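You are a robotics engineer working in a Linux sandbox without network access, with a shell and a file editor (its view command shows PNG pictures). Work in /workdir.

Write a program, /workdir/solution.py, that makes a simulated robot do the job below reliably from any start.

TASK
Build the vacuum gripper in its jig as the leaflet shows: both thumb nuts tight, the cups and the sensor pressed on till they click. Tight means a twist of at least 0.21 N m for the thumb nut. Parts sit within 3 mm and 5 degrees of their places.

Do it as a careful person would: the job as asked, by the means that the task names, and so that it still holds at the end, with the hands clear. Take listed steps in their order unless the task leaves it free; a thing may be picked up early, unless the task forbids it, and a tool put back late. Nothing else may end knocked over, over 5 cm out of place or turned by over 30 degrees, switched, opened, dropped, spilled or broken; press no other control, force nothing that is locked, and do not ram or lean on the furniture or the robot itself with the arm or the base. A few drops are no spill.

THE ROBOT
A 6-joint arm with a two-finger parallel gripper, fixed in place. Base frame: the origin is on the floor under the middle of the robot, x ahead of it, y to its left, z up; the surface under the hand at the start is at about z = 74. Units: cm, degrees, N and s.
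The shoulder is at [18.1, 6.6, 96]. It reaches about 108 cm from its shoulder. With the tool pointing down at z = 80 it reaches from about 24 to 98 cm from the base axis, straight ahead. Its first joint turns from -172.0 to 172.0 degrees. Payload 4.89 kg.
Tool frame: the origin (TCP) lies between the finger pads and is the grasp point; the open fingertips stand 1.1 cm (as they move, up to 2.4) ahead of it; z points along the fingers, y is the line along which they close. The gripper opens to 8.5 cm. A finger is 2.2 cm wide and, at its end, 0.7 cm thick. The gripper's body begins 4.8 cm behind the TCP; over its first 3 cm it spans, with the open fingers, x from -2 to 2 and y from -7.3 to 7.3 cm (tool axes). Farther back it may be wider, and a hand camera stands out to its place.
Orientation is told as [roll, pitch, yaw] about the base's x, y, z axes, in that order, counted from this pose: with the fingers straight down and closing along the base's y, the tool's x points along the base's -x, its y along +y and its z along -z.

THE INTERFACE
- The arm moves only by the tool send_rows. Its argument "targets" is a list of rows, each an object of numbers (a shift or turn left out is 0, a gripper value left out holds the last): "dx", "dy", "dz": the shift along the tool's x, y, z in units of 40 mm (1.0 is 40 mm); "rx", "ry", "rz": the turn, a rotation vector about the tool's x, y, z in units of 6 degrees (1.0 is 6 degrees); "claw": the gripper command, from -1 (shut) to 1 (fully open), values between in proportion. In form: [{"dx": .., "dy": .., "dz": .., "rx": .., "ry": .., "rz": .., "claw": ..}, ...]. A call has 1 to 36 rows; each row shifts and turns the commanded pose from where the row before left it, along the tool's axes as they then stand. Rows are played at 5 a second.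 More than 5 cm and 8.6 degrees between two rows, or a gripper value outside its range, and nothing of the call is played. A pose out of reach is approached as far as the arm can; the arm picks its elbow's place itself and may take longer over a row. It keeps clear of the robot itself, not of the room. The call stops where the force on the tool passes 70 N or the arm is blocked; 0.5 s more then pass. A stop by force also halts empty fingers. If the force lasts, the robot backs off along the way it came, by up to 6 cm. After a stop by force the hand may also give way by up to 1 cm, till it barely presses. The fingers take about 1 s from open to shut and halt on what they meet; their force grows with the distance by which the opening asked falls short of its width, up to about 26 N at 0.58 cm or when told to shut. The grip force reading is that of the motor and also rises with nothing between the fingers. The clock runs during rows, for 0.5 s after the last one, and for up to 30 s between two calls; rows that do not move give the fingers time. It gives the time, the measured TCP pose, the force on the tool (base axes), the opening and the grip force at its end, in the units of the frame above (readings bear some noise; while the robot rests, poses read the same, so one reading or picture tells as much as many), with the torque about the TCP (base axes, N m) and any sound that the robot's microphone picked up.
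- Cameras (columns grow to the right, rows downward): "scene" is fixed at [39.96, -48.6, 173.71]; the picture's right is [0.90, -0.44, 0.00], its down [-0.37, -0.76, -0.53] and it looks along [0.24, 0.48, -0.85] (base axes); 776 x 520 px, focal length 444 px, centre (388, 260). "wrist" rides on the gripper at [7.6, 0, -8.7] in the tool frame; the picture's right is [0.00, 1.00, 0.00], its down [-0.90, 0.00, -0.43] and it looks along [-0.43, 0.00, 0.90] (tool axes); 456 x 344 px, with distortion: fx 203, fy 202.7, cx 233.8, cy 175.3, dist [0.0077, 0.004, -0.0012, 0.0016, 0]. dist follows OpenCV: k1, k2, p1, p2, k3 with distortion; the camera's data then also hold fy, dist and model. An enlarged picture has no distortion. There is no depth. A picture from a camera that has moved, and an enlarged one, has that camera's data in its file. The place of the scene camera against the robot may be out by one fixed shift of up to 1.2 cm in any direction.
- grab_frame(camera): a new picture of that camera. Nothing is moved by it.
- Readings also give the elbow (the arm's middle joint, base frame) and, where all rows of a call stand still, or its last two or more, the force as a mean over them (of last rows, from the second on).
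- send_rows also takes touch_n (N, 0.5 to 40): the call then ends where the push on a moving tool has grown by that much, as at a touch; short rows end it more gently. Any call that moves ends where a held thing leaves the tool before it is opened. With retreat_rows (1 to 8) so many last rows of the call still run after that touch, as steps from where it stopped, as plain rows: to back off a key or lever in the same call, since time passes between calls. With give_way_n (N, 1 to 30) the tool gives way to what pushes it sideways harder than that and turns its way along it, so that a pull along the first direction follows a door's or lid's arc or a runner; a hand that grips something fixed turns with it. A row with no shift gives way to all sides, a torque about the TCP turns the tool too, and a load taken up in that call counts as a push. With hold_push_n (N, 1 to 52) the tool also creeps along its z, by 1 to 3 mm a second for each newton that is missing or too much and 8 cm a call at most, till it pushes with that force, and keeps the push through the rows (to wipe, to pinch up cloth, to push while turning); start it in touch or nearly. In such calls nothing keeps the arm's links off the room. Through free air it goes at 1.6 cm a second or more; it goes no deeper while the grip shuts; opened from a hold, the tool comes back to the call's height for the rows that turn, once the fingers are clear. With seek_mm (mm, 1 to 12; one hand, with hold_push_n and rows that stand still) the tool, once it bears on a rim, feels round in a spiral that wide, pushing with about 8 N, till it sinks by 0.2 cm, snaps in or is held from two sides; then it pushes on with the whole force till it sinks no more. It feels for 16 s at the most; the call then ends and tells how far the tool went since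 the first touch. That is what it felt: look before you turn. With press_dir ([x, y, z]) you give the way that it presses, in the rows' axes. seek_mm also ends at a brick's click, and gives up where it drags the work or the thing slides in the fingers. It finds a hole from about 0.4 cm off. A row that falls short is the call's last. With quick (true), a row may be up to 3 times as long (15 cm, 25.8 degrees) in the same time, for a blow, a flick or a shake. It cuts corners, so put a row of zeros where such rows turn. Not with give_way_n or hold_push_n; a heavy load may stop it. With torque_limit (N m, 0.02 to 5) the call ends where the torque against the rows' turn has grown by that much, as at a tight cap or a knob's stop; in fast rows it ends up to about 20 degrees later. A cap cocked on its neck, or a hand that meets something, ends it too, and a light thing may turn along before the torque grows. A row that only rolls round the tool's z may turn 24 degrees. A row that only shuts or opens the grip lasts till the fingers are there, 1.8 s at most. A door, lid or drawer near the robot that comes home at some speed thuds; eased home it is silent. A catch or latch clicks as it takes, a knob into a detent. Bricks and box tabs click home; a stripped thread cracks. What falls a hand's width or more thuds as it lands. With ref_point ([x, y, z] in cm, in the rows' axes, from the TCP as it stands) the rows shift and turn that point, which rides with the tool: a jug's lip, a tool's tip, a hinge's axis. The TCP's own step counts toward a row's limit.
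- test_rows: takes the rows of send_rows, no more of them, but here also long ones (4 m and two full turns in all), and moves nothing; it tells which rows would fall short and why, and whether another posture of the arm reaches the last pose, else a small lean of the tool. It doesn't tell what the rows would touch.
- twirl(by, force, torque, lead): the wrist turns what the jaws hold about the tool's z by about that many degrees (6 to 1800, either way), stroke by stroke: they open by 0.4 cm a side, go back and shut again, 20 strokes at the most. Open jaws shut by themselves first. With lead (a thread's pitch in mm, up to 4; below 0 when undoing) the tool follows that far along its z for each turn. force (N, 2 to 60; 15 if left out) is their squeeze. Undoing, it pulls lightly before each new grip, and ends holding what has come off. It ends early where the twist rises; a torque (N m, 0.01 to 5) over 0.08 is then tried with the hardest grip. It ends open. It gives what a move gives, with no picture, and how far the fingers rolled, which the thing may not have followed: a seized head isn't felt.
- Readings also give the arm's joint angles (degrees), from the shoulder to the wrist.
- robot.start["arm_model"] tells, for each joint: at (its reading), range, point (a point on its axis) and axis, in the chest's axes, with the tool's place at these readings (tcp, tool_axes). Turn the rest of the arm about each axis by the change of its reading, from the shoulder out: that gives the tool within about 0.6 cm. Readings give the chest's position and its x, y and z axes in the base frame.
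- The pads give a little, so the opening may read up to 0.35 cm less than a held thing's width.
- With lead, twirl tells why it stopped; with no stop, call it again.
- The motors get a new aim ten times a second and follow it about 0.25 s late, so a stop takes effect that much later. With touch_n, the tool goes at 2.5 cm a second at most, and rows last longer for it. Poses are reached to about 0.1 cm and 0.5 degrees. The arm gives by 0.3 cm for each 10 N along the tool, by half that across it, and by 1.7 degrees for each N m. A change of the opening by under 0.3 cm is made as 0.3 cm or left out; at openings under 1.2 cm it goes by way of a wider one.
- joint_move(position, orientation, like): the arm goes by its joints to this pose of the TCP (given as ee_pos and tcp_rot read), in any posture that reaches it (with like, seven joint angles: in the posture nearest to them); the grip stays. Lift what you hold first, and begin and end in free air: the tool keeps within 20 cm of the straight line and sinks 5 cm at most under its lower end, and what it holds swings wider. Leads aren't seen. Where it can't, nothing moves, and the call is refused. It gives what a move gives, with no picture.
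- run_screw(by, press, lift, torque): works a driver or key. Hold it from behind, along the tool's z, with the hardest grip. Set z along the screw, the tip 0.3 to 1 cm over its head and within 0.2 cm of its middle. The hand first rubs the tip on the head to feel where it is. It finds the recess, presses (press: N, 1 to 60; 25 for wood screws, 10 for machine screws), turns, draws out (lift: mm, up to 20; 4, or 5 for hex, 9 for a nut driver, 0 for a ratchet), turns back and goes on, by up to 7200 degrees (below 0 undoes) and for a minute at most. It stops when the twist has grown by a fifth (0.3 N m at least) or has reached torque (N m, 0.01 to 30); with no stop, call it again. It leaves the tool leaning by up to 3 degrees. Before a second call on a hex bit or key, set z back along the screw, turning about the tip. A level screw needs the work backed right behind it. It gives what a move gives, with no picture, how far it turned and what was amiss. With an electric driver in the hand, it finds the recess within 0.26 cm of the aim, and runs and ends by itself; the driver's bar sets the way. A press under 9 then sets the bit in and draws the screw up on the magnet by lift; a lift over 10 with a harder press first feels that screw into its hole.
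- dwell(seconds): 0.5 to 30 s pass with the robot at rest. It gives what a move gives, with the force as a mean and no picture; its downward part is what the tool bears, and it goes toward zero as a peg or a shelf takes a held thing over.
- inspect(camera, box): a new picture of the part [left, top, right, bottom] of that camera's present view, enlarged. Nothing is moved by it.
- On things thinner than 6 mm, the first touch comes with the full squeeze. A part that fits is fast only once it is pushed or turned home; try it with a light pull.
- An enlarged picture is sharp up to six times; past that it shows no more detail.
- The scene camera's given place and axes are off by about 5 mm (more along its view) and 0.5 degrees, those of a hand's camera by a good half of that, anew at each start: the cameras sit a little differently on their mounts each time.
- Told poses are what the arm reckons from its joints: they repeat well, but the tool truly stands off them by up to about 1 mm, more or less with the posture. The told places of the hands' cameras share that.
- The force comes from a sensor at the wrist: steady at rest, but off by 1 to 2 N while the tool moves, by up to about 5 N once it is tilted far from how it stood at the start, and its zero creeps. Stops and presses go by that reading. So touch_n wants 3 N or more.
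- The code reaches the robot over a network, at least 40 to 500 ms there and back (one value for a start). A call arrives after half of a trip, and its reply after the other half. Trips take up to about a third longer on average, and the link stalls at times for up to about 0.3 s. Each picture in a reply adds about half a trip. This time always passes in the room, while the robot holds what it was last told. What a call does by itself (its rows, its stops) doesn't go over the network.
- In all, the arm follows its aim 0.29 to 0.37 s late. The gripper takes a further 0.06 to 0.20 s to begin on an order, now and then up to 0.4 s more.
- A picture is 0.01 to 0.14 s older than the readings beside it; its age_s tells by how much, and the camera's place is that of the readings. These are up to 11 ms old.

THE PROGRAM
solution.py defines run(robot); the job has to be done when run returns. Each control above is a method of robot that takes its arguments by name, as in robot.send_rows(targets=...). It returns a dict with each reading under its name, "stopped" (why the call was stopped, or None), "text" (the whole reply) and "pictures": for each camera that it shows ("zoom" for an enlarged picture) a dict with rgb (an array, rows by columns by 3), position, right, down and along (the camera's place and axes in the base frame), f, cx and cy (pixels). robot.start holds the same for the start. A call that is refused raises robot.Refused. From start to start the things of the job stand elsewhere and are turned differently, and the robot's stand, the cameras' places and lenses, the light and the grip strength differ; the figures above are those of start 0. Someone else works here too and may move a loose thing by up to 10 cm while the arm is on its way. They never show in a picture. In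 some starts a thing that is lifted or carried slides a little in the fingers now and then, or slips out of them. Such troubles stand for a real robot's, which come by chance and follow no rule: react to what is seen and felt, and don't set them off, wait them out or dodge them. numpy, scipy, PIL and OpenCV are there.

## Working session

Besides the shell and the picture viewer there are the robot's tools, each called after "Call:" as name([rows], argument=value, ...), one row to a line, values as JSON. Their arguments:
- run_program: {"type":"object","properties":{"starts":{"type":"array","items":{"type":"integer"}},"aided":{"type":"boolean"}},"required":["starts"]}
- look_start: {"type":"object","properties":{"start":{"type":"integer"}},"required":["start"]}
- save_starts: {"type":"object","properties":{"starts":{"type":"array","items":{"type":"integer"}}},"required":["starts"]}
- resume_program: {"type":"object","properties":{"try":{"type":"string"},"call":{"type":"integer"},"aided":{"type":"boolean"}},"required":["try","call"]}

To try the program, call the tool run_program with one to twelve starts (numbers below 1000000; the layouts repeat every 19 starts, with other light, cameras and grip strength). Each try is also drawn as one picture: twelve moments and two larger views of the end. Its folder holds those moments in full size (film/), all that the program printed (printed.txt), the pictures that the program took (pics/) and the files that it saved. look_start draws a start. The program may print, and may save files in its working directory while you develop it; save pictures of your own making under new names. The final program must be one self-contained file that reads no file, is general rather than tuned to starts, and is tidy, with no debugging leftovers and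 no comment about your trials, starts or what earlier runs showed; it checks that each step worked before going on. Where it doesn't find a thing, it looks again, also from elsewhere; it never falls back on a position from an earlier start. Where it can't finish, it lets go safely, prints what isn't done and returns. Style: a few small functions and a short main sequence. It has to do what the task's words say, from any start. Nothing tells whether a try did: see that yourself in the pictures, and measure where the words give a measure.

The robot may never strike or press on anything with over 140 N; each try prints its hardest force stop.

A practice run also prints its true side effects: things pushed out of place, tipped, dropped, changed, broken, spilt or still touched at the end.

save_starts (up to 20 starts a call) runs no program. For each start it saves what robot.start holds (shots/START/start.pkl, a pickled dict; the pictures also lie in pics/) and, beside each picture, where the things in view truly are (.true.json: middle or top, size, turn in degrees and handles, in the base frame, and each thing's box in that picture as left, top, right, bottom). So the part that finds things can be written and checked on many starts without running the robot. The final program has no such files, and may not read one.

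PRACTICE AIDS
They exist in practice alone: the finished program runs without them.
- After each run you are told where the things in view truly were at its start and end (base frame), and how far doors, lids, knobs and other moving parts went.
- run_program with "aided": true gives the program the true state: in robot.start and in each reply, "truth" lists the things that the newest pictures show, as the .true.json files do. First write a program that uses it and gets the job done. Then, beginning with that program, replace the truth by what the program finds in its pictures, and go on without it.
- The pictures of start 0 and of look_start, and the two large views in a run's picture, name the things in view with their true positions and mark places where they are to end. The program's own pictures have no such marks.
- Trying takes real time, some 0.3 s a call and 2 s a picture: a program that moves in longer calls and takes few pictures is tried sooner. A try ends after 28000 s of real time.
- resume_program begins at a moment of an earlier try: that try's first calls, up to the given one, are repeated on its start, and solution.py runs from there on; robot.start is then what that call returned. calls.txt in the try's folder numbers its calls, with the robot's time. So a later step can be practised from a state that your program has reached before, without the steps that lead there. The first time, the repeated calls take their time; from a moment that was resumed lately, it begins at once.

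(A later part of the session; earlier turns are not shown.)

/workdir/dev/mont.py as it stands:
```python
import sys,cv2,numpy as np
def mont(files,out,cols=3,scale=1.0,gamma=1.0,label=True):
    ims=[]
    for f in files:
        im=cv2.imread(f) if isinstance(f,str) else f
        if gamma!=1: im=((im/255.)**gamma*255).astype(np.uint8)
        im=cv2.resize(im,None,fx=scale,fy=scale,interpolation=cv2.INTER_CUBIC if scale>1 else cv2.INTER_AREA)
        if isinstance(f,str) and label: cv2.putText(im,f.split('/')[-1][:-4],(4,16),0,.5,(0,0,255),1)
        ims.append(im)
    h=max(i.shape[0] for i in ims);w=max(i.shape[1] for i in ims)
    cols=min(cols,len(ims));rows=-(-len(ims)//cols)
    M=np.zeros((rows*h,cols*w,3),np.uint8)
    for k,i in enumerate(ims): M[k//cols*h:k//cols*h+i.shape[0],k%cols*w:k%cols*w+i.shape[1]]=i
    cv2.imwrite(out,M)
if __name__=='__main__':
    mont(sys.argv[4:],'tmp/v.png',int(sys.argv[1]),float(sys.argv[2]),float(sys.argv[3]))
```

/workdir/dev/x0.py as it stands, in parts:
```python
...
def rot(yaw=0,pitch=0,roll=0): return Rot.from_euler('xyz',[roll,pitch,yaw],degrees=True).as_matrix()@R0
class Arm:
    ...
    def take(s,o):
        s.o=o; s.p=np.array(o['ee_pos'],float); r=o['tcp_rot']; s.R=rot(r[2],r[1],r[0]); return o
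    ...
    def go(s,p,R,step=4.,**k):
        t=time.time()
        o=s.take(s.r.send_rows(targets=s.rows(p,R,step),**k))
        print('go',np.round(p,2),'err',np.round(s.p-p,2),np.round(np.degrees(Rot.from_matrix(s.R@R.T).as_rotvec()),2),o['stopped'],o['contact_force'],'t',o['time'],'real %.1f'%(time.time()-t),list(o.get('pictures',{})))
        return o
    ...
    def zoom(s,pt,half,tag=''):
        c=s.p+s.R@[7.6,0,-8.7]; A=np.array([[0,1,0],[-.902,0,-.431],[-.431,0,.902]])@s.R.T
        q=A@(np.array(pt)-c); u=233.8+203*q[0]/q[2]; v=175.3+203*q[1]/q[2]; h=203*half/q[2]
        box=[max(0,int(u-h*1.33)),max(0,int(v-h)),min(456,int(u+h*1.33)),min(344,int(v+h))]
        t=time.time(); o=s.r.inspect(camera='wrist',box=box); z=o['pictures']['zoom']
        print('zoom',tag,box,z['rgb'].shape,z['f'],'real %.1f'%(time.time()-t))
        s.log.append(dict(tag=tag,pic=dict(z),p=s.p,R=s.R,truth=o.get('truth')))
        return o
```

View /workdir/tmp/v.png

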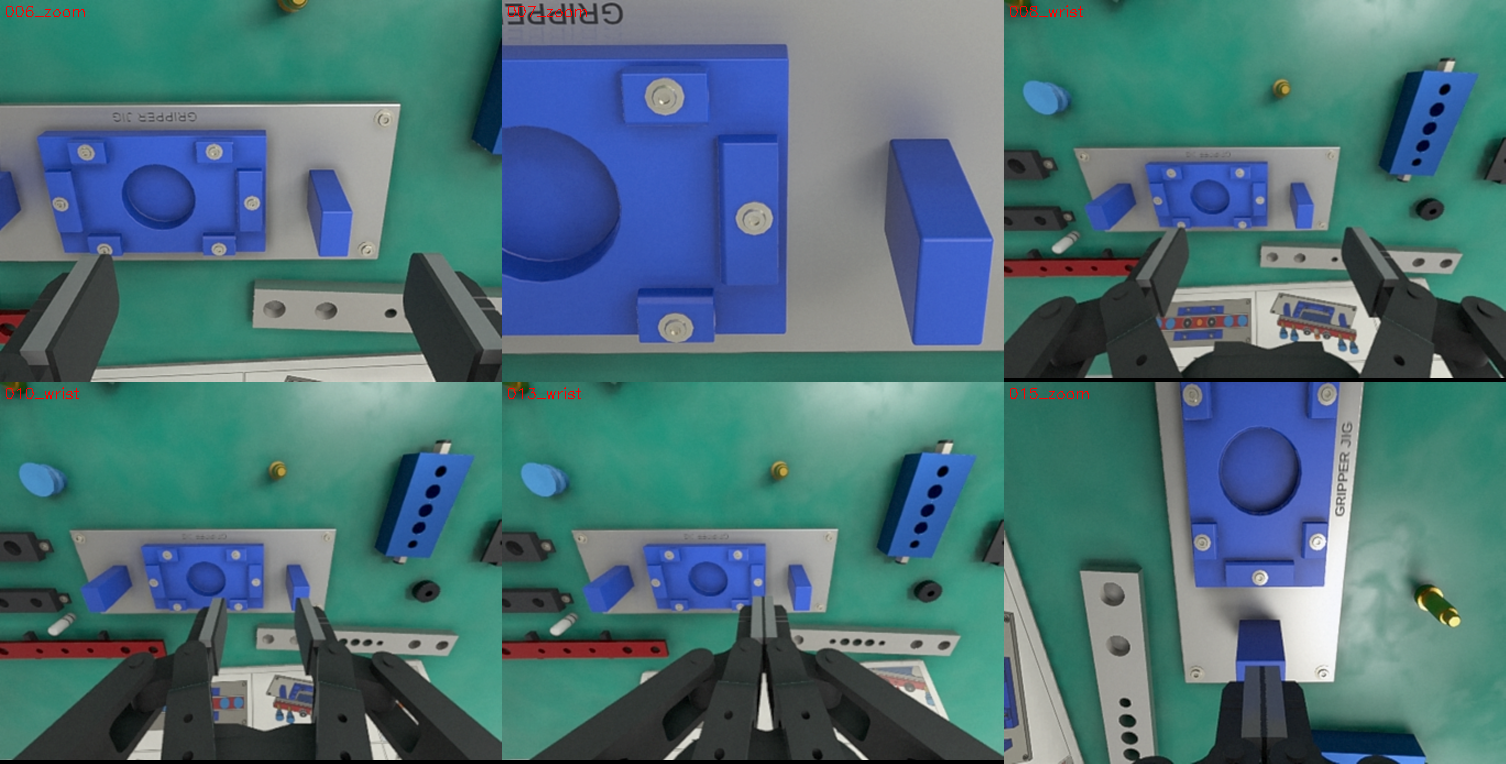

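```bash
cd /workdir; cat dev/x0.py > solution.py; cat >> solution.py <<'E'
def look(a,pt,yaw,h,half,tag,pitch=0,off=0):
    R=rot(yaw)@Rot.from_euler('y',pitch,degrees=True).as_matrix()
    ax=R@np.array([-.431+off,0,.902]); ax/=np.linalg.norm(ax)
    p=np.array(pt)-ax*h-R@[7.6,0,-8.7]
    a.go(p,R); a.take(a.r.dwell(seconds=.5)); a.zoom(pt,half,tag)
def run(robot):
    a=Arm(robot)
    c=robot.start['pictures']['scene']
    d=np.array(c['along'])+np.array(c['right'])*(482-c['cx'])/c['f']+np.array(c['down'])*(150-c['cy'])/c['f']
    sen=c['position']+d*(77-c['position'][2])/d[2]; print(sen)
    a.go([60,-20,104],rot(0))
    J=np.array([73,3.5,76.])
    for yaw,h,half,pitch in [(0,34,12,0),(0,22,7,0),(90,22,8,0),(90,34,15,0),(45,26,10,0),(-45,26,10,0),(-90,34,15,0),(-90,22,8,0),(0,28,10,-25),(0,28,10,25)]:
        look(a,J,yaw,h,half,'jig',pitch)
    T=robot.start['truth']
    items=[('flange',T[0]['centre'],6,24),('gasket',T[1]['centre'],5.5,20),('manifold',T[2]['centre'],6,20),('nut',T[13]['centre'],2,18),('beam',T[3]['centre'],13,26),('keeper',T[4]['centre'],13,26),
      ('filter',T[6]['centre'],2,19),('stem',T[9]['centre'],2.3,19),('sensor',[sen[0],sen[1],75.7],2,19),('cup',T[14]['centre'],2,19),('ejector',T[5]['centre'],2,19),('rack',[71,-22,75],11,26)]
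    for name,pt,half,h in items:
        a.go([a.p[0],a.p[1],96],a.R); a.go([pt[0]-3,pt[1],96],rot(0))
        for yaw,pitch in [(0,0),(80,0),(0,-25),(0,28)]:
            look(a,pt,yaw,h+(2 if pitch else 0),half,name,pitch)
    pickle.dump(a.log,open('log.pkl','wb'))
E
sed -i "s/^        print('go'/        if o['stopped']: print('go'/; s/^        print('zoom'/        0 and print('zoom'/" solution.py
```

```text
(no output)
```

Call:
run_program(starts=[1], aided=true)

```text
start 1: the program ran to its end; ended at 255 s after 199 calls; force stops 0; side effects: none; picture: runs/005_start1/film.png
truly, at the start (base frame, cm): arm flange middle [49.3, -2.0, 78.5], turned 131.0 degrees; flat gasket middle [67.9, 37.9, 75.2], turned -89.0 degrees; vacuum manifold middle [64.3, 24.1, 75.3], turned -4.0 degrees; gripper beam middle [82.2, 21.3, 74.6], turned -93.0 degrees; keeper strip middle [83.0, -18.5, 75.3], turned -90.0 degrees; ejector cartridge middle [41.6, -10.1, 75.6], turned -5.0 degrees; filter cartridge middle [78.5, -17.1, 75.6], turned 96.0 degrees; ejector cartridge middle [68.3, -27.5, 75.9], turned -40.0 degrees; cup stem middle [54.0, -12.5, 76.2], turned 124.0 degrees; cup stem middle [75.9, -46.2, 76.2], turned -77.0 degrees; cup stem middle [60.7, 9.9, 76.2], turned -168.0 degrees; cup stem middle [56.2, -16.6, 76.2], turned -116.0 degrees; thumb nut middle [74.3, 28.5, 74.7], turned 155.0 degrees; thumb nut middle [73.4, 47.2, 74.7], turned -3.0 degrees; suction cup middle [51.0, -25.5, 75.2], turned 112.0 degrees; suction cup middle [63.3, -27.3, 75.2], turned -103.0 degrees
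truly, at the end (base frame, cm): arm flange middle [49.3, -2.0, 78.5], turned 131.0 degrees; flat gasket middle [67.9, 37.9, 75.2], turned -89.0 degrees; vacuum manifold middle [64.3, 24.1, 75.3], turned -4.0 degrees; gripper beam middle [82.2, 21.3, 74.6], turned -93.0 degrees; keeper strip middle [83.0, -18.5, 75.3], turned -90.0 degrees; ejector cartridge middle [41.6, -10.1, 75.6], turned -5.0 degrees; filter cartridge middle [78.5, -17.1, 75.6], turned 96.0 degrees; ejector cartridge middle [68.3, -27.5, 75.9], turned -40.0 degrees; cup stem middle [54.0, -12.5, 76.2], turned 124.0 degrees; cup stem middle [75.9, -46.2, 76.2], turned -77.0 degrees; cup stem middle [60.7, 9.9, 76.2], turned -168.0 degrees; cup stem middle [56.2, -16.6, 76.2], turned -116.0 degrees; thumb nut middle [74.3, 28.5, 74.7], turned 155.0 degrees; thumb nut middle [73.4, 47.2, 74.7], turned -3.0 degrees; suction cup middle [51.0, -25.5, 75.2], turned 112.0 degrees; suction cup middle [63.3, -27.3, 75.2], turned -103.0 degrees
[ 65.85973246 -44.97658569  77.        ]
```

```bash
cd /workdir; d=$(ls -d runs/* | tail -1); python3 - <<E
import pickle,sys,cv2
sys.path.insert(0,'dev')
from mont import mont
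L=pickle.load(open('$d/log.pkl','rb'))
print([(i,l['tag']) for i,l in enumerate(L)][10::4])
ims=[l['pic']['rgb'][:,:,::-1].copy() for l in L]
for i,m in enumerate(ims): cv2.putText(m,str(i),(4,16),0,.6,(0,0,255),2)
mont(ims[10:26],'tmp/a.png',4,1,.8); mont(ims[26:42],'tmp/b.png',4,1,.8); mont(ims[42:58],'tmp/c.png',4,1,.8); mont(ims[:10],'tmp/d.png',4,1,.9)
E
```

```text
[(10, 'flange'), (14, 'gasket'), (18, 'manifold'), (22, 'nut'), (26, 'beam'), (30, 'keeper'), (34, 'filter'), (38, 'stem'), (42, 'sensor'), (46, 'cup'), (50, 'ejector'), (54, 'rack')]
```

View /workdir/tmp/a.png

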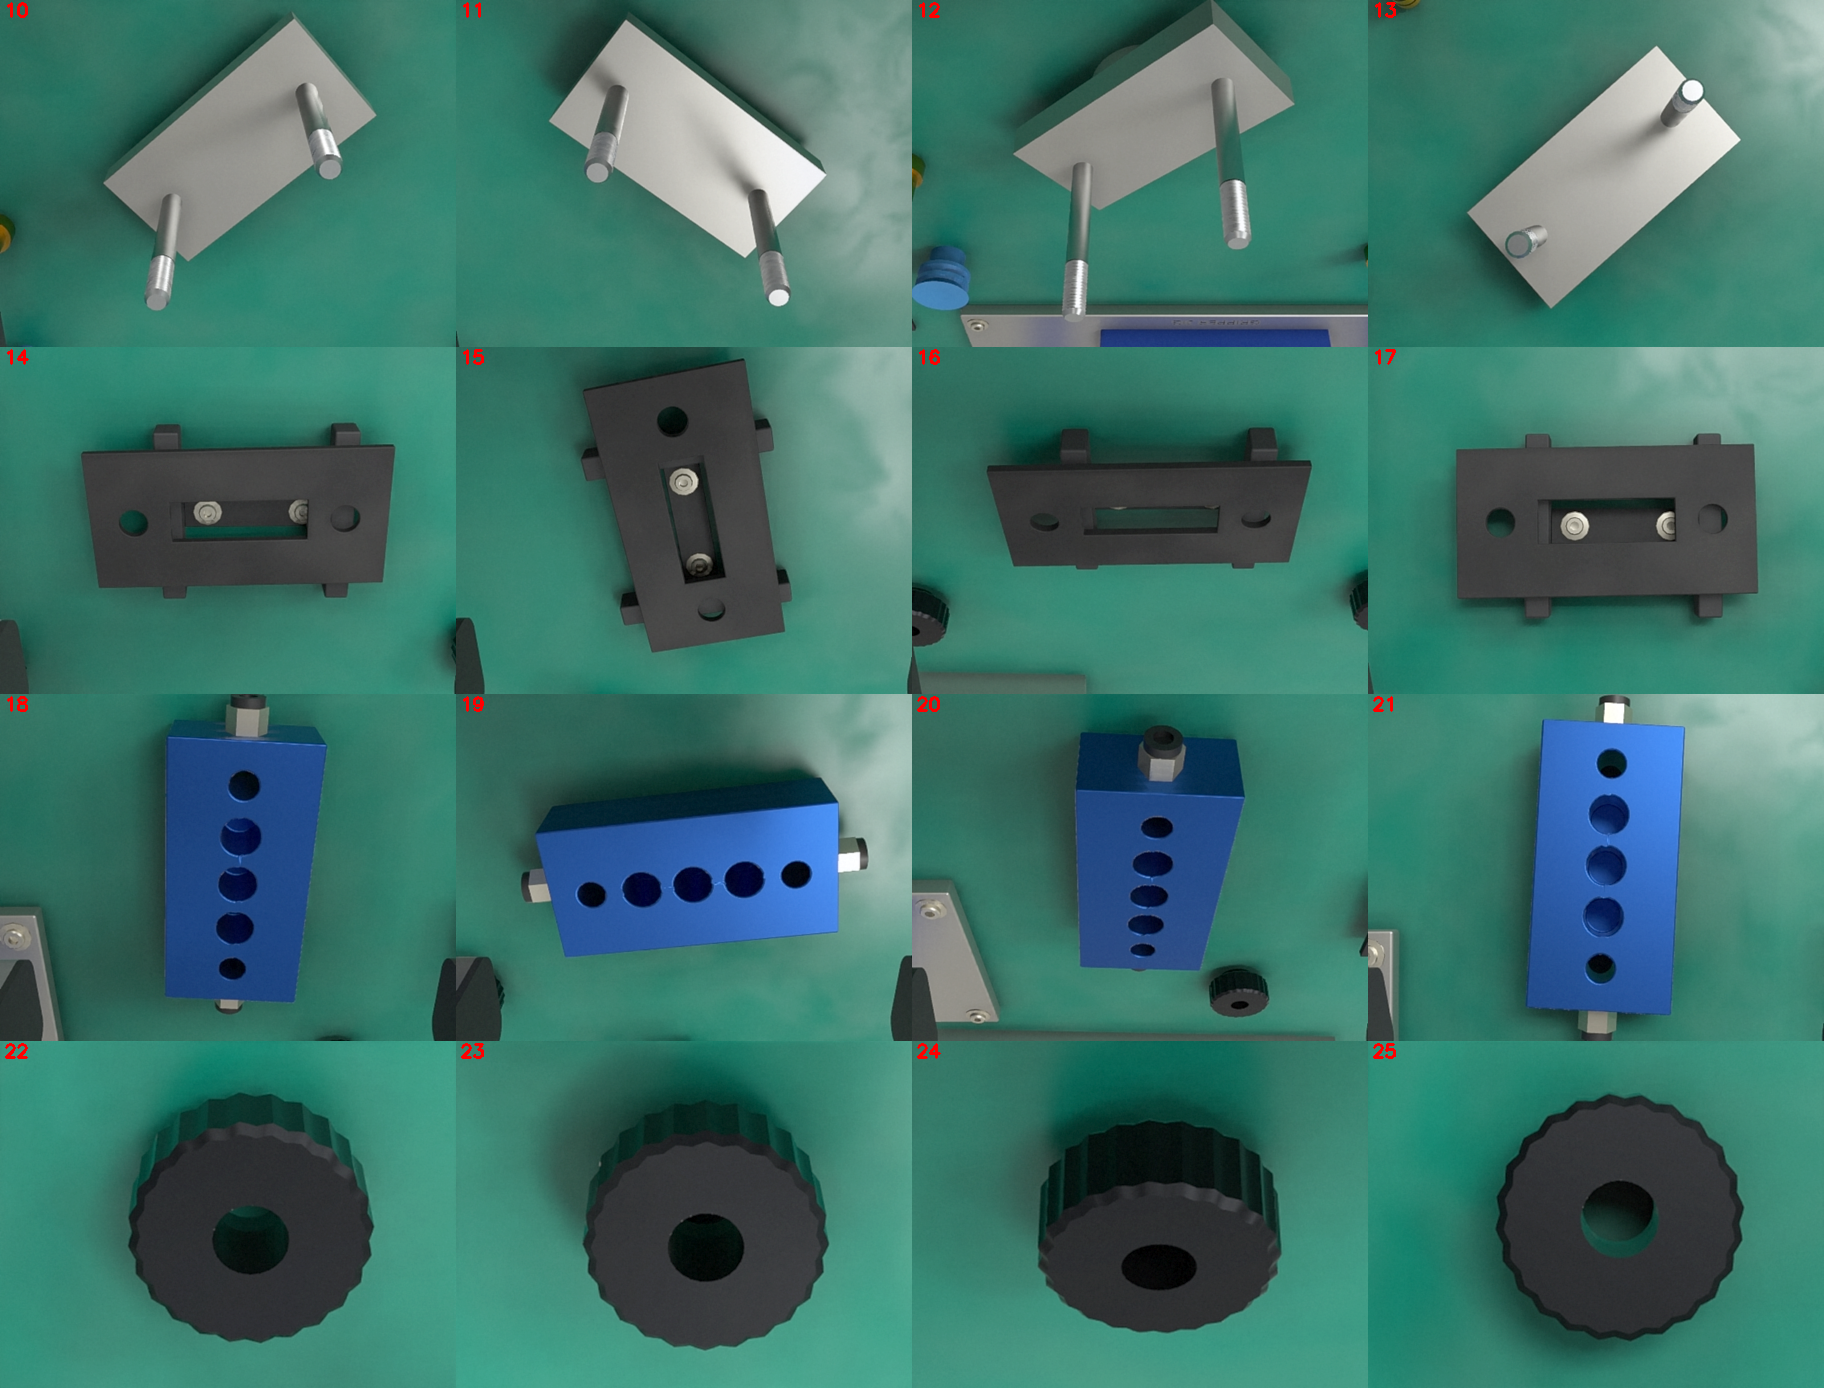

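View /workdir/tmp/b.png

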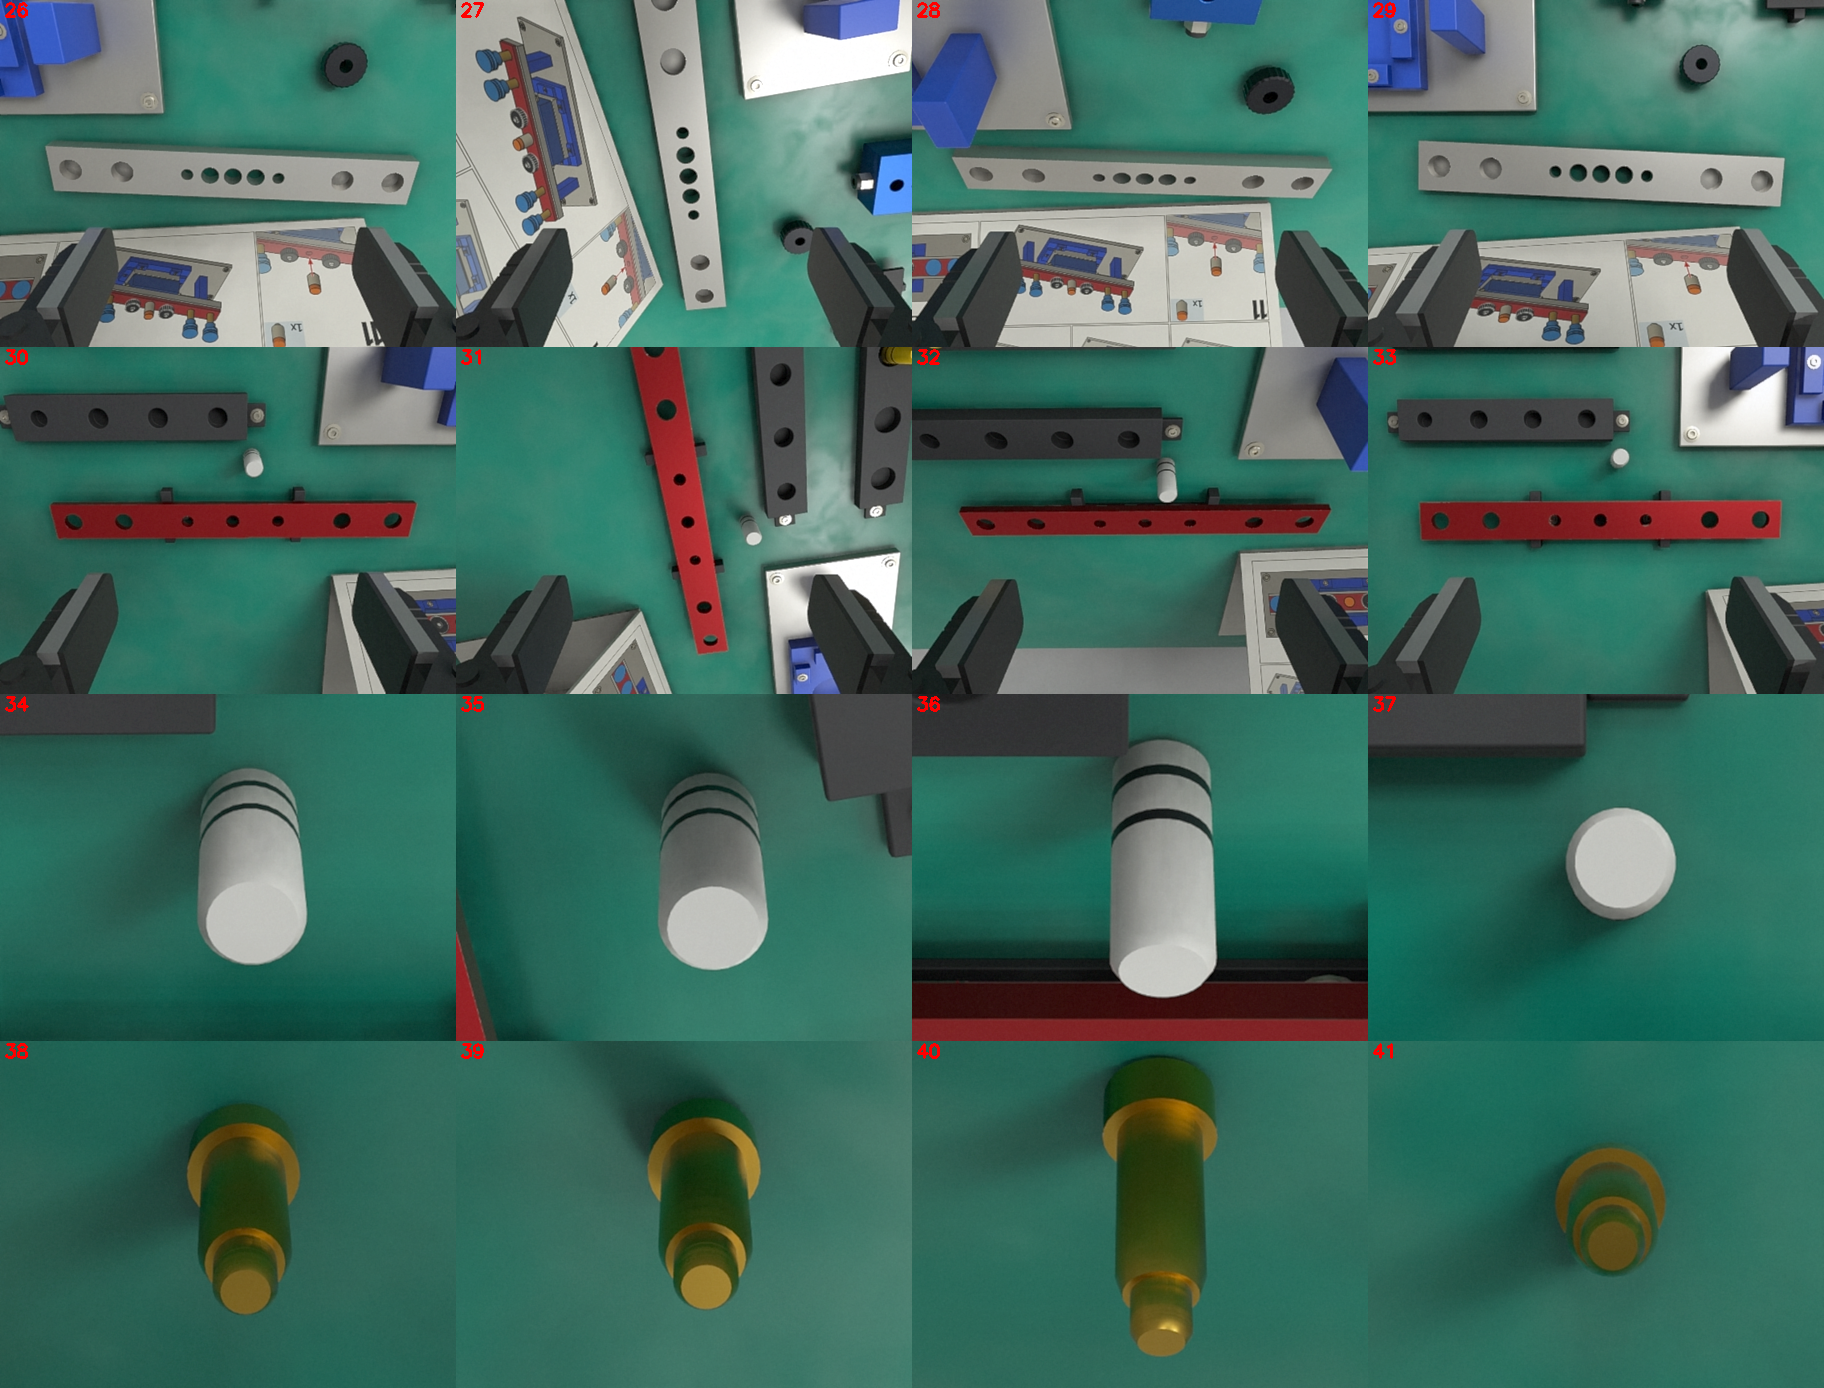

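View /workdir/tmp/c.png

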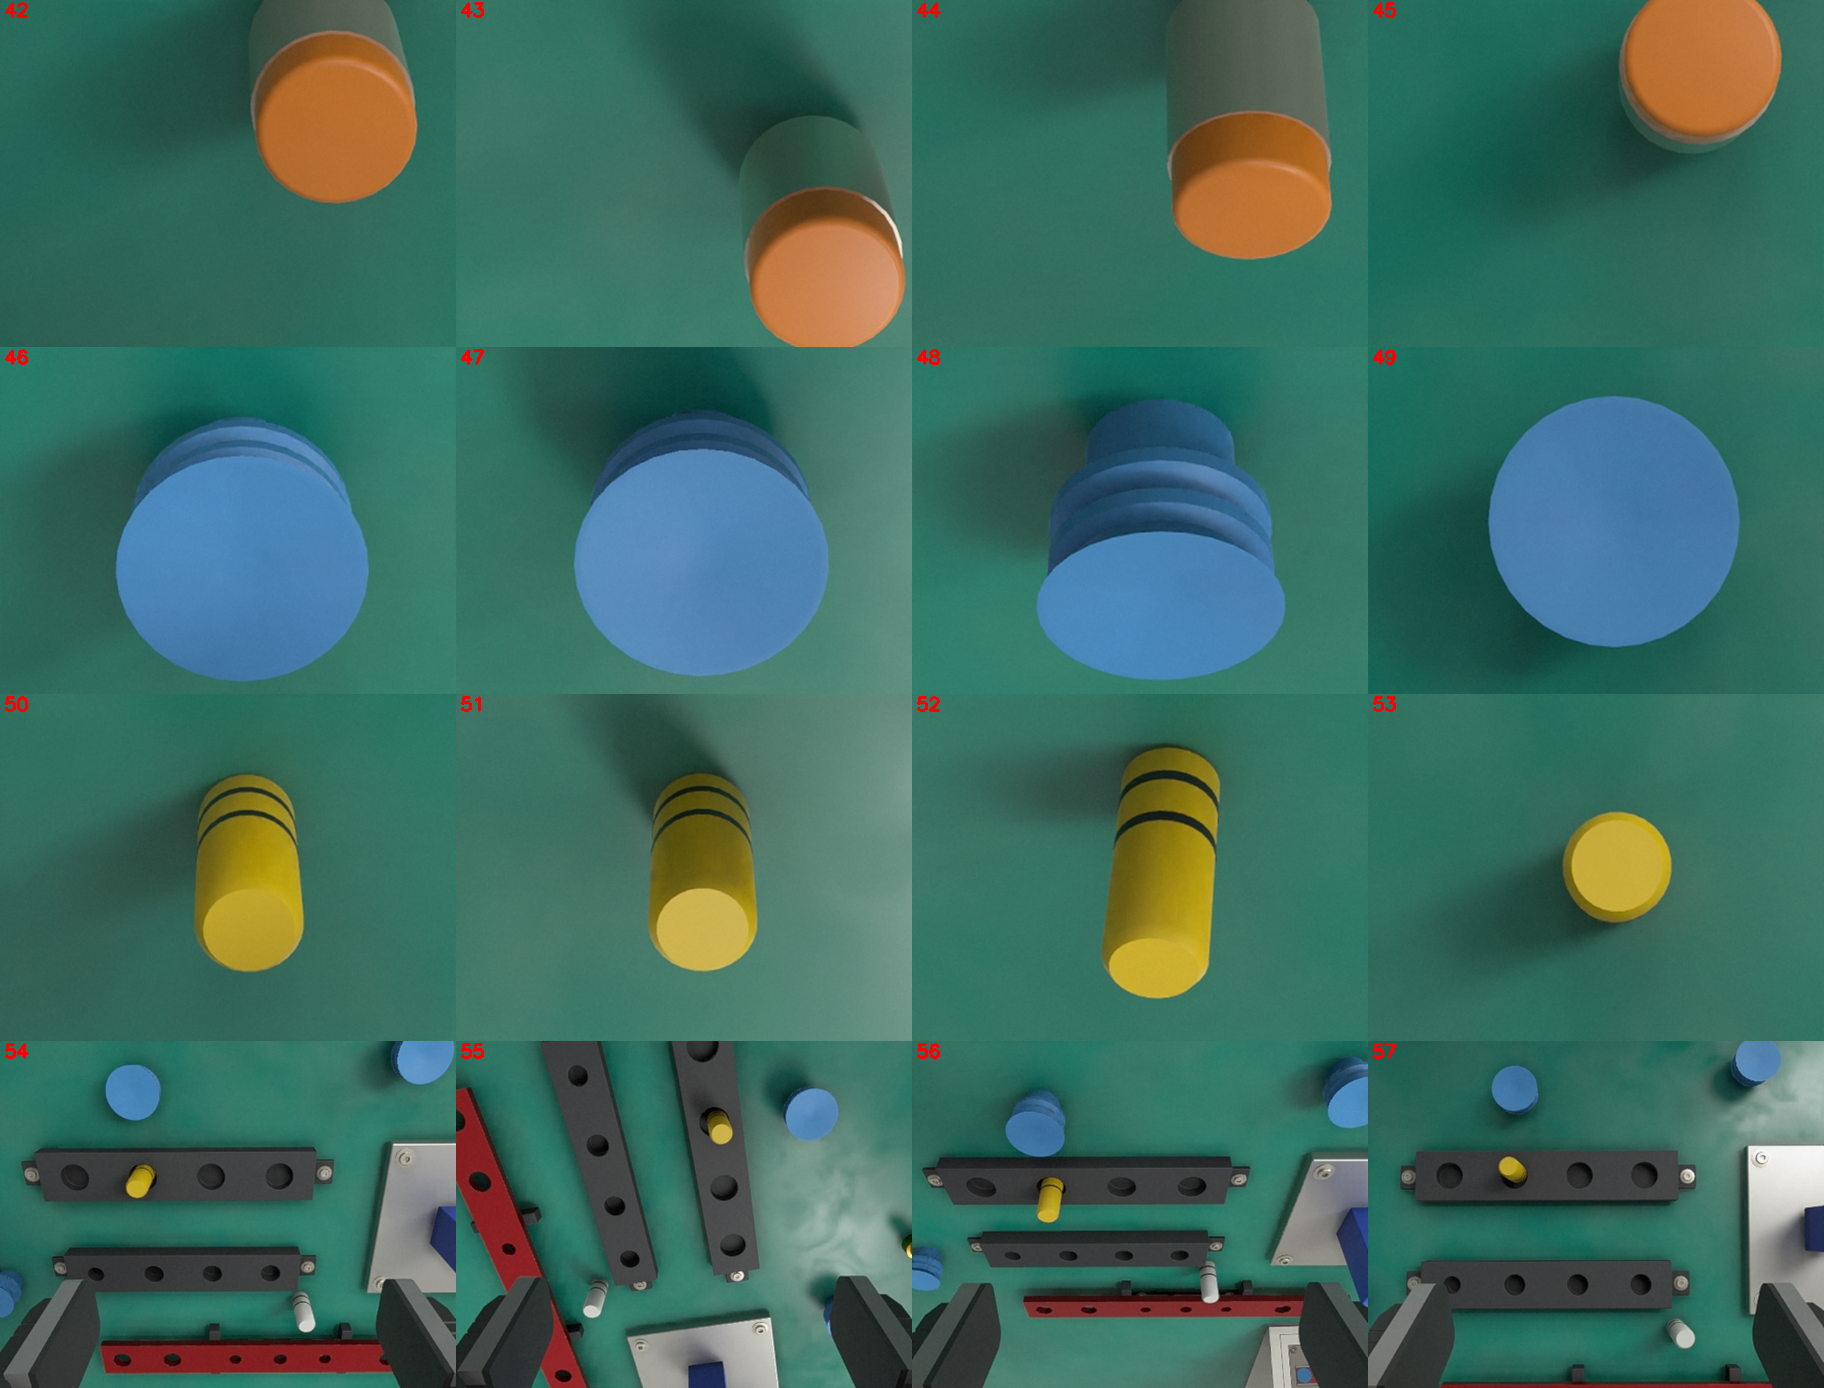

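View /workdir/tmp/d.png

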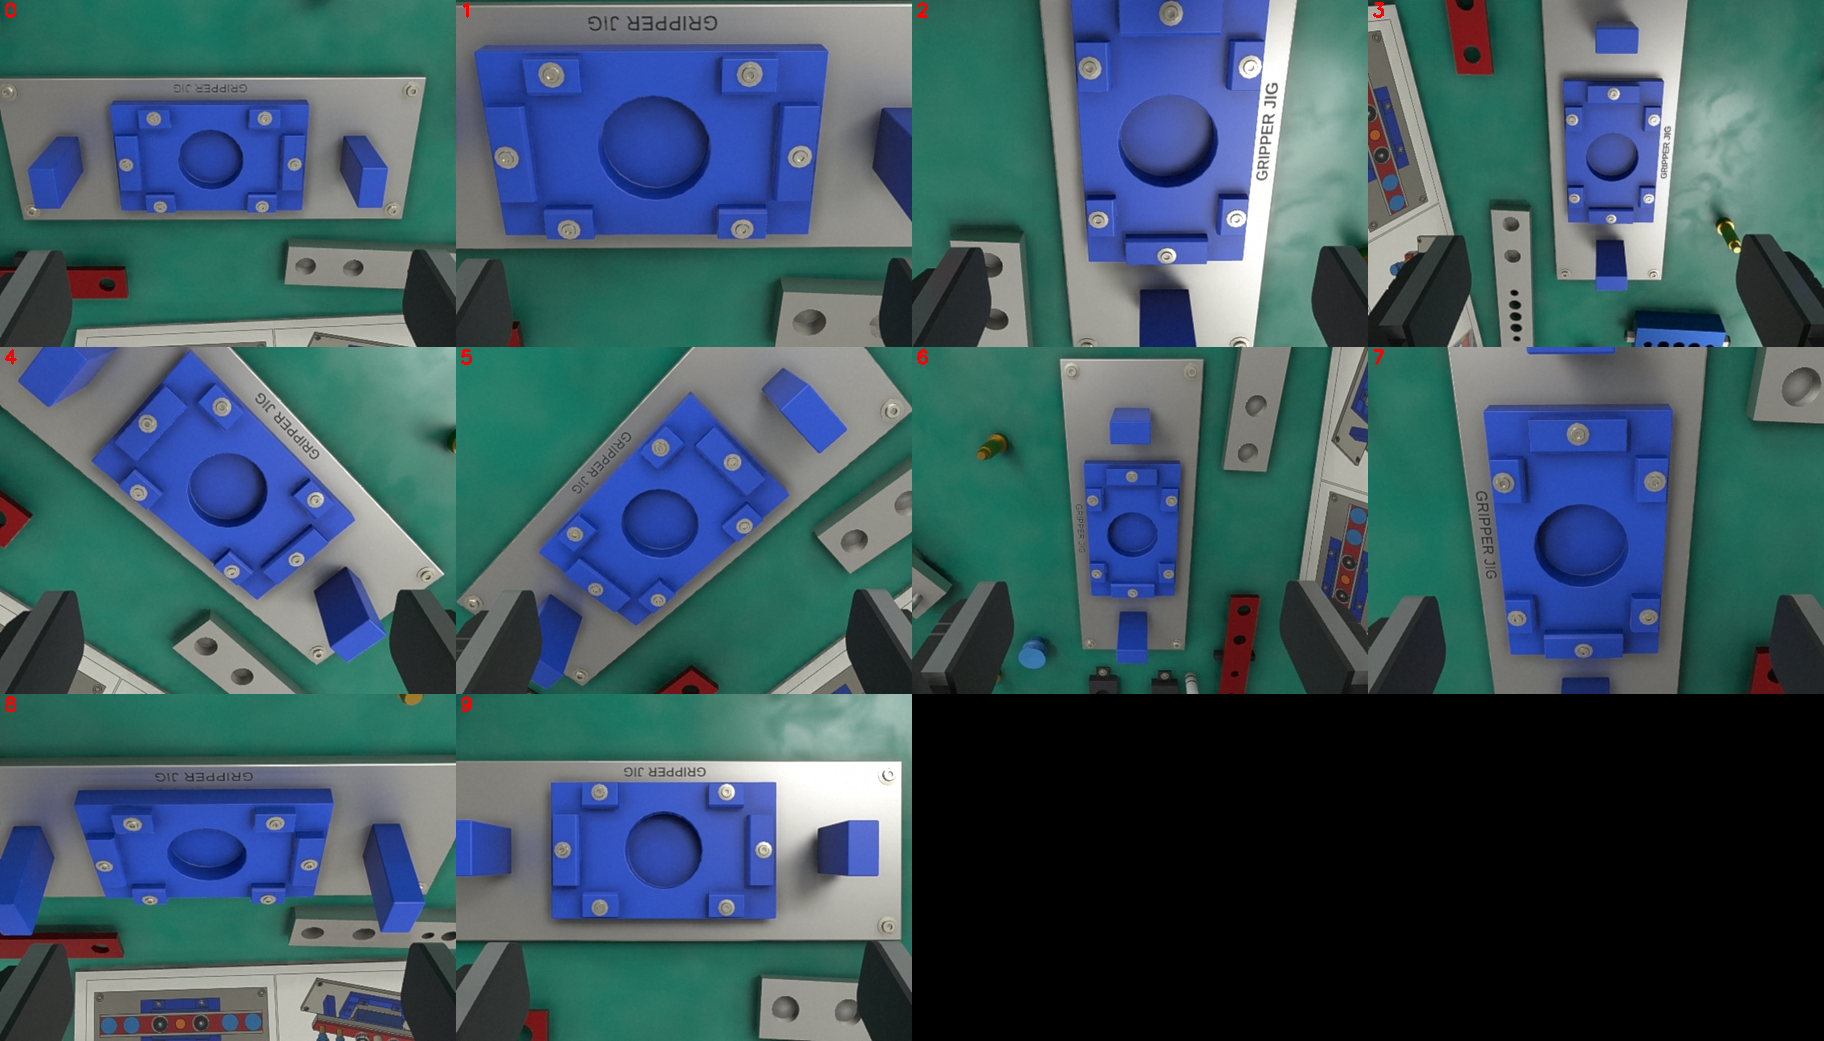

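```bash
cd /workdir
cat > tmp/tri.py <<'E'
import pickle,numpy as np
L=pickle.load(open('runs/005_start1/log.pkl','rb'))
np.set_printoptions(precision=3,suppress=True,linewidth=150)
M=[];T=[]
for l in L:
    c=l['pic'];A=np.array([c['right'],c['down'],c['along']])
    M.append(A@l['R']);T.append(l['R'].T@(np.array(c['position'])-l['p']))
print(np.mean(M,0).round(4),np.mean(T,0),np.std(T,0),L[0]['pic']['position'],L[0]['pic']['right'])
def tri(obs):
    S=np.zeros((3,3));b=np.zeros(3)
    for i,u,v in obs:
        c=L[i]['pic'];u%=456;v%=347
        d=np.array(c['along'])+np.array(c['right'])*(u-c['cx'])/c['f']+np.array(c['down'])*(v-c['cy'])/c['f'];d/=np.linalg.norm(d)
        Q=np.eye(3)-np.outer(d,d);S+=Q;b+=Q@c['position']
    return np.linalg.solve(S,b)-[73,3.5,74]
a=[(552,782),(776,782),(776,918),(552,918),(848,821),(879,821),(879,875),(848,875),(599,792),(727,792),(563,850),(764,850),(599,908),(727,908)]
b=[(110,105),(309,105),(302,211),(117,211),(363,167),(387,167),(381,207),(358,207),(153,119),(264,118),(125,164),(295,163),(160,207),(262,207)]
c=[(75,804),(333,803),(314,897),(95,897),(392,903),(424,903),(411,932),(381,932),(132,824),(275,823),(104,866),(309,865),(150,900),(268,900)]
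for p,q,r in zip(a,b,c): print(tri([(9,*p),(0,*q),(8,*r)]))
for p,q in zip([(888,775),(888,926),(901,762),(901,940)],[(412,91),(392,210),(426,78),(402,219)]): print(tri([(9,*p),(0,*q)]))
print('guides',tri([(9,583,783),(1,523,60)]),tri([(9,617,807),(1,581,91)]),tri([(9,750,815),(1,780,105)]),tri([(9,775,885),(1,806,203)]))
E
python3 tmp/tri.py
```

```text
[[-0.002  1.     0.001]
 [-0.903 -0.001 -0.43 ]
 [-0.43  -0.002  0.903]] [ 7.654 -0.017 -8.649] [0.021 0.025 0.018] [ 58.3    3.49 106.63] [ 0.001  1.    -0.001]
[-5.119 -7.86   1.867]
[-5.128  5.172  1.881]
[2.817 5.222 1.904]
[ 2.823 -8.23   1.828]
[-2.515  7.933  6.128]
[-2.518  9.439  6.136]
[0.173 9.493 6.123]
[0.18  7.977 6.115]
[-4.423 -4.988  2.612]
[-4.452  2.24   2.584]
[-1.155 -7.079  2.587]
[-1.186  4.383  2.569]
[ 2.17  -4.97   2.547]
[2.153 2.273 2.581]
[-5.754 12.186  0.812]
[ 3.385 12.179  0.85 ]
[-6.583 13.056  0.611]
[ 4.266 13.089  0.667]
guides [-4.936 -5.892  2.636] [-3.636 -4.024  2.127] [-3.156  3.56   2.36 ] [0.847 4.893 2.718]
```

```bash
cd /workdir; cat > dev/geo.py <<'E'
"""dev: free-shape multi-view edge fit"""
import pickle,numpy as np,cv2
from scipy.spatial.transform import Rotation as Rot
from scipy.optimize import least_squares
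np.set_printoptions(precision=3,suppress=True,linewidth=170)
def sdf(S,P):
    S=np.array(S,float);P=P[...,None,:]
    qx=abs(P[...,0]-S[:,0])-S[:,4];qy=abs(P[...,1]-S[:,1])-S[:,5]
    d=np.hypot(np.maximum(qx,0),np.maximum(qy,0))+np.minimum(np.maximum(qx,qy),0)-S[:,6]
    return np.maximum(d,np.maximum(S[:,2]-P[...,2],P[...,2]-S[:,3])).min(-1)
def box(x,y,z0,z1,lx,ly,e='tbv'): return ((x,y,z0,z1,lx/2,ly/2,0),e)
def cyl(x,y,z0,z1,r,e='tbv'): return ((x,y,z0,z1,0,0,r),e)
def ring(x,y,z,r): return ((x,y,z,z,0,0,r),'tn')
def rect(x,y,z,lx,ly): return ((x,y,z,z,lx/2,ly/2,0),'tn')
def samples(model,eye,n=16):
    P=[];T=[];I=[]
    s=(np.arange(n)+.5)/n
    for k,((x,y,z0,z1,hx,hy,r),e) in enumerate(model):
        if r>0:
            a=np.arange(2*n)/n*np.pi;o=np.c_[x+r*np.cos(a),y+r*np.sin(a)];t=np.c_[-np.sin(a),np.cos(a)]
            b=np.arctan2(eye[1]-y,eye[0]-x);d=np.arccos(min(1,r/np.hypot(eye[1]-y,eye[0]-x)))
            C=np.array([[x+r*np.cos(b+q*d),y+r*np.sin(b+q*d)] for q in(-1,1)])
        else:
            C=np.array([[x-hx,y-hy],[x+hx,y-hy],[x+hx,y+hy],[x-hx,y+hy]])
            o=np.vstack([C[i]+s[:,None]*(C[(i+1)%4]-C[i]) for i in range(4)]);t=np.repeat([[1,0],[0,1],[-1,0],[0,-1]],n,0)
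        for ch,z in(('t',z1),('b',z0)):
            if ch in e: P.append(np.c_[o,np.full(len(o),z)]);T.append(np.c_[t,np.zeros(len(o))]);I+=[k]*len(o)
        if 'v' in e:
            for c in C: P.append(np.c_[np.tile(c,(n//2,1)),z0+(z1-z0)*s[::2]]);T.append(np.tile([0,0,1.],(n//2,1)));I+=[k]*(n//2)
    return np.vstack(P),np.vstack(T),np.array(I)
def visible(model,P,eye):
    S=[m[0] for m in model if 'n' not in m[1]]
    d=eye-P;d/=np.linalg.norm(d,axis=1)[:,None];t=np.geomspace(.05,12,50)
    return sdf(S,P[:,None]+d[:,None]*t[:,None]).min(1)>-.012
class View:
    def __init__(s,l):
        c=l['pic'];s.im=cv2.GaussianBlur(c['rgb'].astype(np.float32),(0,0),.8);s.rgb=c['rgb']
        s.A0=np.array([c['right'],c['down'],c['along']]);u,_,v=np.linalg.svd(s.A0);s.A0=u@v;s.c0=np.array(c['position']);s.f=c['f'];s.pp=np.array([c['cx'],c['cy']])-.5
    def cam(s,k): return s.c0+s.A0.T@k[:3],Rot.from_rotvec(np.radians(k[3:6])).as_matrix()@s.A0
    def proj(s,P,k):
        c,A=s.cam(k);q=(P-c)@A.T;return q[:,:2]/q[:,2:]*s.f+s.pp+(k[6:8] if len(k)>6 else 0)
    def edges(s,uv,n,L):
        t=np.arange(-L-2,L+2.01,.5);tan=np.c_[-n[:,1],n[:,0]];pr=0
        for o in(-1,0,1):
            X=(uv[:,None]+n[:,None]*t[:,None]+tan[:,None]*o).astype(np.float32)
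            pr=pr+cv2.remap(s.im,X[...,0],X[...,1],cv2.INTER_CUBIC,borderMode=cv2.BORDER_REPLICATE)/3
        g=np.linalg.norm(pr[:,2:]-pr[:,:-2],axis=2);t=t[1:-1]
        pk=(g[:,1:-1]>=g[:,2:])&(g[:,1:-1]>g[:,:-2])
        sc=pk*g[:,1:-1]*np.exp(-(t[1:-1]/L)**2);j=sc.argmax(1)+1;i=np.arange(len(g))
        a,b,c=g[i,j-1],g[i,j],g[i,j+1]
        return t[j]+.25*np.clip((a-c)/(a-2*b+c-1e-6),-1,1),b*(sc.max(1)>0)
def place(x):
    return Rot.from_euler('z',x['yaw'],degrees=True).as_matrix(),np.array([x['x'],x['y'],x.get('z',74.)])
KN=['k0','k1','k2','k3','k4','k5','k6','k7']
def fit(views,mk,x,free,ranges=(.4,.25,.15,.08,.06),out=None,prior={}):
    x=dict(x)
    def world(x,v):
        R,p=place(x);k=np.array([x.get(n,0.) for n in KN]);eye=R.T@(v.cam(k)[0]-p);m=mk(x);P,T,I=samples(m,eye)
        return m,eye,P,T,I,R,p,k
    for rg in ranges:
        obs=[]
        for v in views:
            m,eye,P,T,I,R,p,k=world(x,v);uv=v.proj(P@R.T+p,k);t=v.proj((P+.01*T)@R.T+p,k)-uv
            n=np.c_[-t[:,1],t[:,0]]/np.linalg.norm(t,axis=1)[:,None]
            ok=visible(m,P,eye)&(uv>3).all(1)&(uv<np.array(v.im.shape[1::-1])-4).all(1)
            sc=v.f/np.linalg.norm(eye);L=max(2,int(rg*sc));d,g=v.edges(uv[ok],n[ok],L)
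            obs.append((ok,uv[ok]+n[ok]*d[:,None],n[ok],np.clip((g-1.5)/8,0,1),I[ok],sc))
        def res(z,raw=False):
            y={**x,**dict(zip(free,z))};r=[]
            for v,(ok,tg,n,w,_,sc) in zip(views,obs):
                m,eye,P,T,I,R,p,k=world(y,v);r.append(((v.proj(P[ok]@R.T+p,k)-tg)*n).sum(1)*(1 if raw else w))
            return r if raw else np.concatenate(r+[[(y[n]-a)/s for n,(a,s) in prior.items()]])
        z=least_squares(res,[x.get(n,0.) for n in free],loss='cauchy',f_scale=max(.5,rg*6),diff_step=None,max_nfev=8).x
        x.update(zip(free,z))
    r=res(z,True)
    print('med px',[round(float(np.median(abs(a[o[3]>.5]))),2) for a,o in zip(r,obs)])
    print({n:round(float(x[n]),3) for n in free})
    ims=[]
    for v in views:
        m,eye,P,T,I,R,p,k=world(x,v);uv=v.proj(P@R.T+p,k)[visible(m,P,eye)]
        im=cv2.resize(v.rgb[:,:,::-1],None,fx=1.5,fy=1.5,interpolation=cv2.INTER_CUBIC);im=((im/255.)**.8*255).astype(np.uint8)
        for u in uv: cv2.circle(im,tuple(np.round(((u+.5)*1.5-.5)*8).astype(int).tolist()),7,(0,0,255),-1,cv2.LINE_AA,3)
        ims.append(im)
    return x,ims
E
cat > tmp/g1.py <<'E'
import sys;sys.path.insert(0,'dev')
from geo import *;from mont import mont
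L=pickle.load(open('runs/005_start1/log.pkl','rb'))
V=[View(l) for l in L]
def jig(p):
    m=[box(0,0,0,p['pt'],p['pl'],p['pw'],'t'),box(0,0,p['pt'],p['nt'],p['nl'],p['nw']),ring(0,0,p['nt'],p['nr'])]
    for s in(-1,1):
        m+=[box(s*p['qx'],0,p['pt'],p['qt'],p['ql'],p['qw']),ring(s*p['ex'],0,p['sz'],p['sr']),box(s*p['gx'],0,p['nt'],p['gt'],p['gl'],p['gw'],'t')]
        for t in(-1,1): m+=[ring(s*p['sx'],t*p['sy'],p['sz'],p['sr']),box(s*p['sx'],t*p['hy'],p['nt'],p['gt'],p['hl'],p['hw'],'t')]
    return m
x=dict(x=71.85,y=2.15,yaw=90,z=74.1,pt=.5,pl=28.8,pw=10.8,nt=1.75,nl=13.2,nw=8,nr=2.2,qx=10.05,qt=6,ql=1.5,qw=2.7,ex=5.73,sz=2.42,sr=.5,sx=3.6,sy=3.3,gx=5.6,gt=2.35,gl=1.3,gw=4,hy=3.2,hl=2,hw=1.3)
x,_=fit(V[:10],jig,x,['x','y','z','yaw']+KN[:6],(.4,.3,.2))
fr=[n for n in x if n not in('pt',)]+KN[6:]
x,ims=fit(V[:10],jig,x,fr,(.2,.15,.1,.08))
pickle.dump(x,open('tmp/jig.pkl','wb'))
mont([ims[i] for i in(0,1,7,8)],'tmp/v.png',2)
E
time python3 tmp/g1.py
```

```text
med px [0.46, 0.83, 0.65, 0.34, 0.53, 0.57, 0.37, 0.71, 0.55, 0.5]
{'x': 71.976, 'y': 1.958, 'z': 74.226, 'yaw': 89.939, 'k0': -0.23, 'k1': 0.065, 'k2': -0.026, 'k3': 0.13, 'k4': -0.038, 'k5': -0.213}
med px [0.16, 0.17, 0.3, 0.21, 0.15, 0.18, 0.15, 0.2, 0.26, 0.19]
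{'x': 71.974, 'y': 1.948, 'yaw': 89.855, 'z': 74.315, 'pl': 28.815, 'pw': 10.904, 'nt': 1.625, 'nl': 13.144, 'nw': 7.966, 'nr': 2.254, 'qx': 10.084, 'qt': 5.915, 'ql': 1.55, 'qw': 2.754, 'ex': 5.732, 'sz': 2.344, 'sr': 0.464, 'sx': 3.615, 'sy': 3.286, 'gx': 5.655, 'gt': 2.23, 'gl': 1.354, 'gw': 4.066, 'hy': 3.208, 'hl': 2.021, 'hw': 1.255, 'k0': -0.22, 'k1': 0.043, 'k2': -0.09, 'k3': 0.191, 'k4': 0.101, 'k5': -0.29, 'k6': -0.915, 'k7': 0.185}
real	0m10.611s
user	0m13.379s
sys	0m0.471s
```

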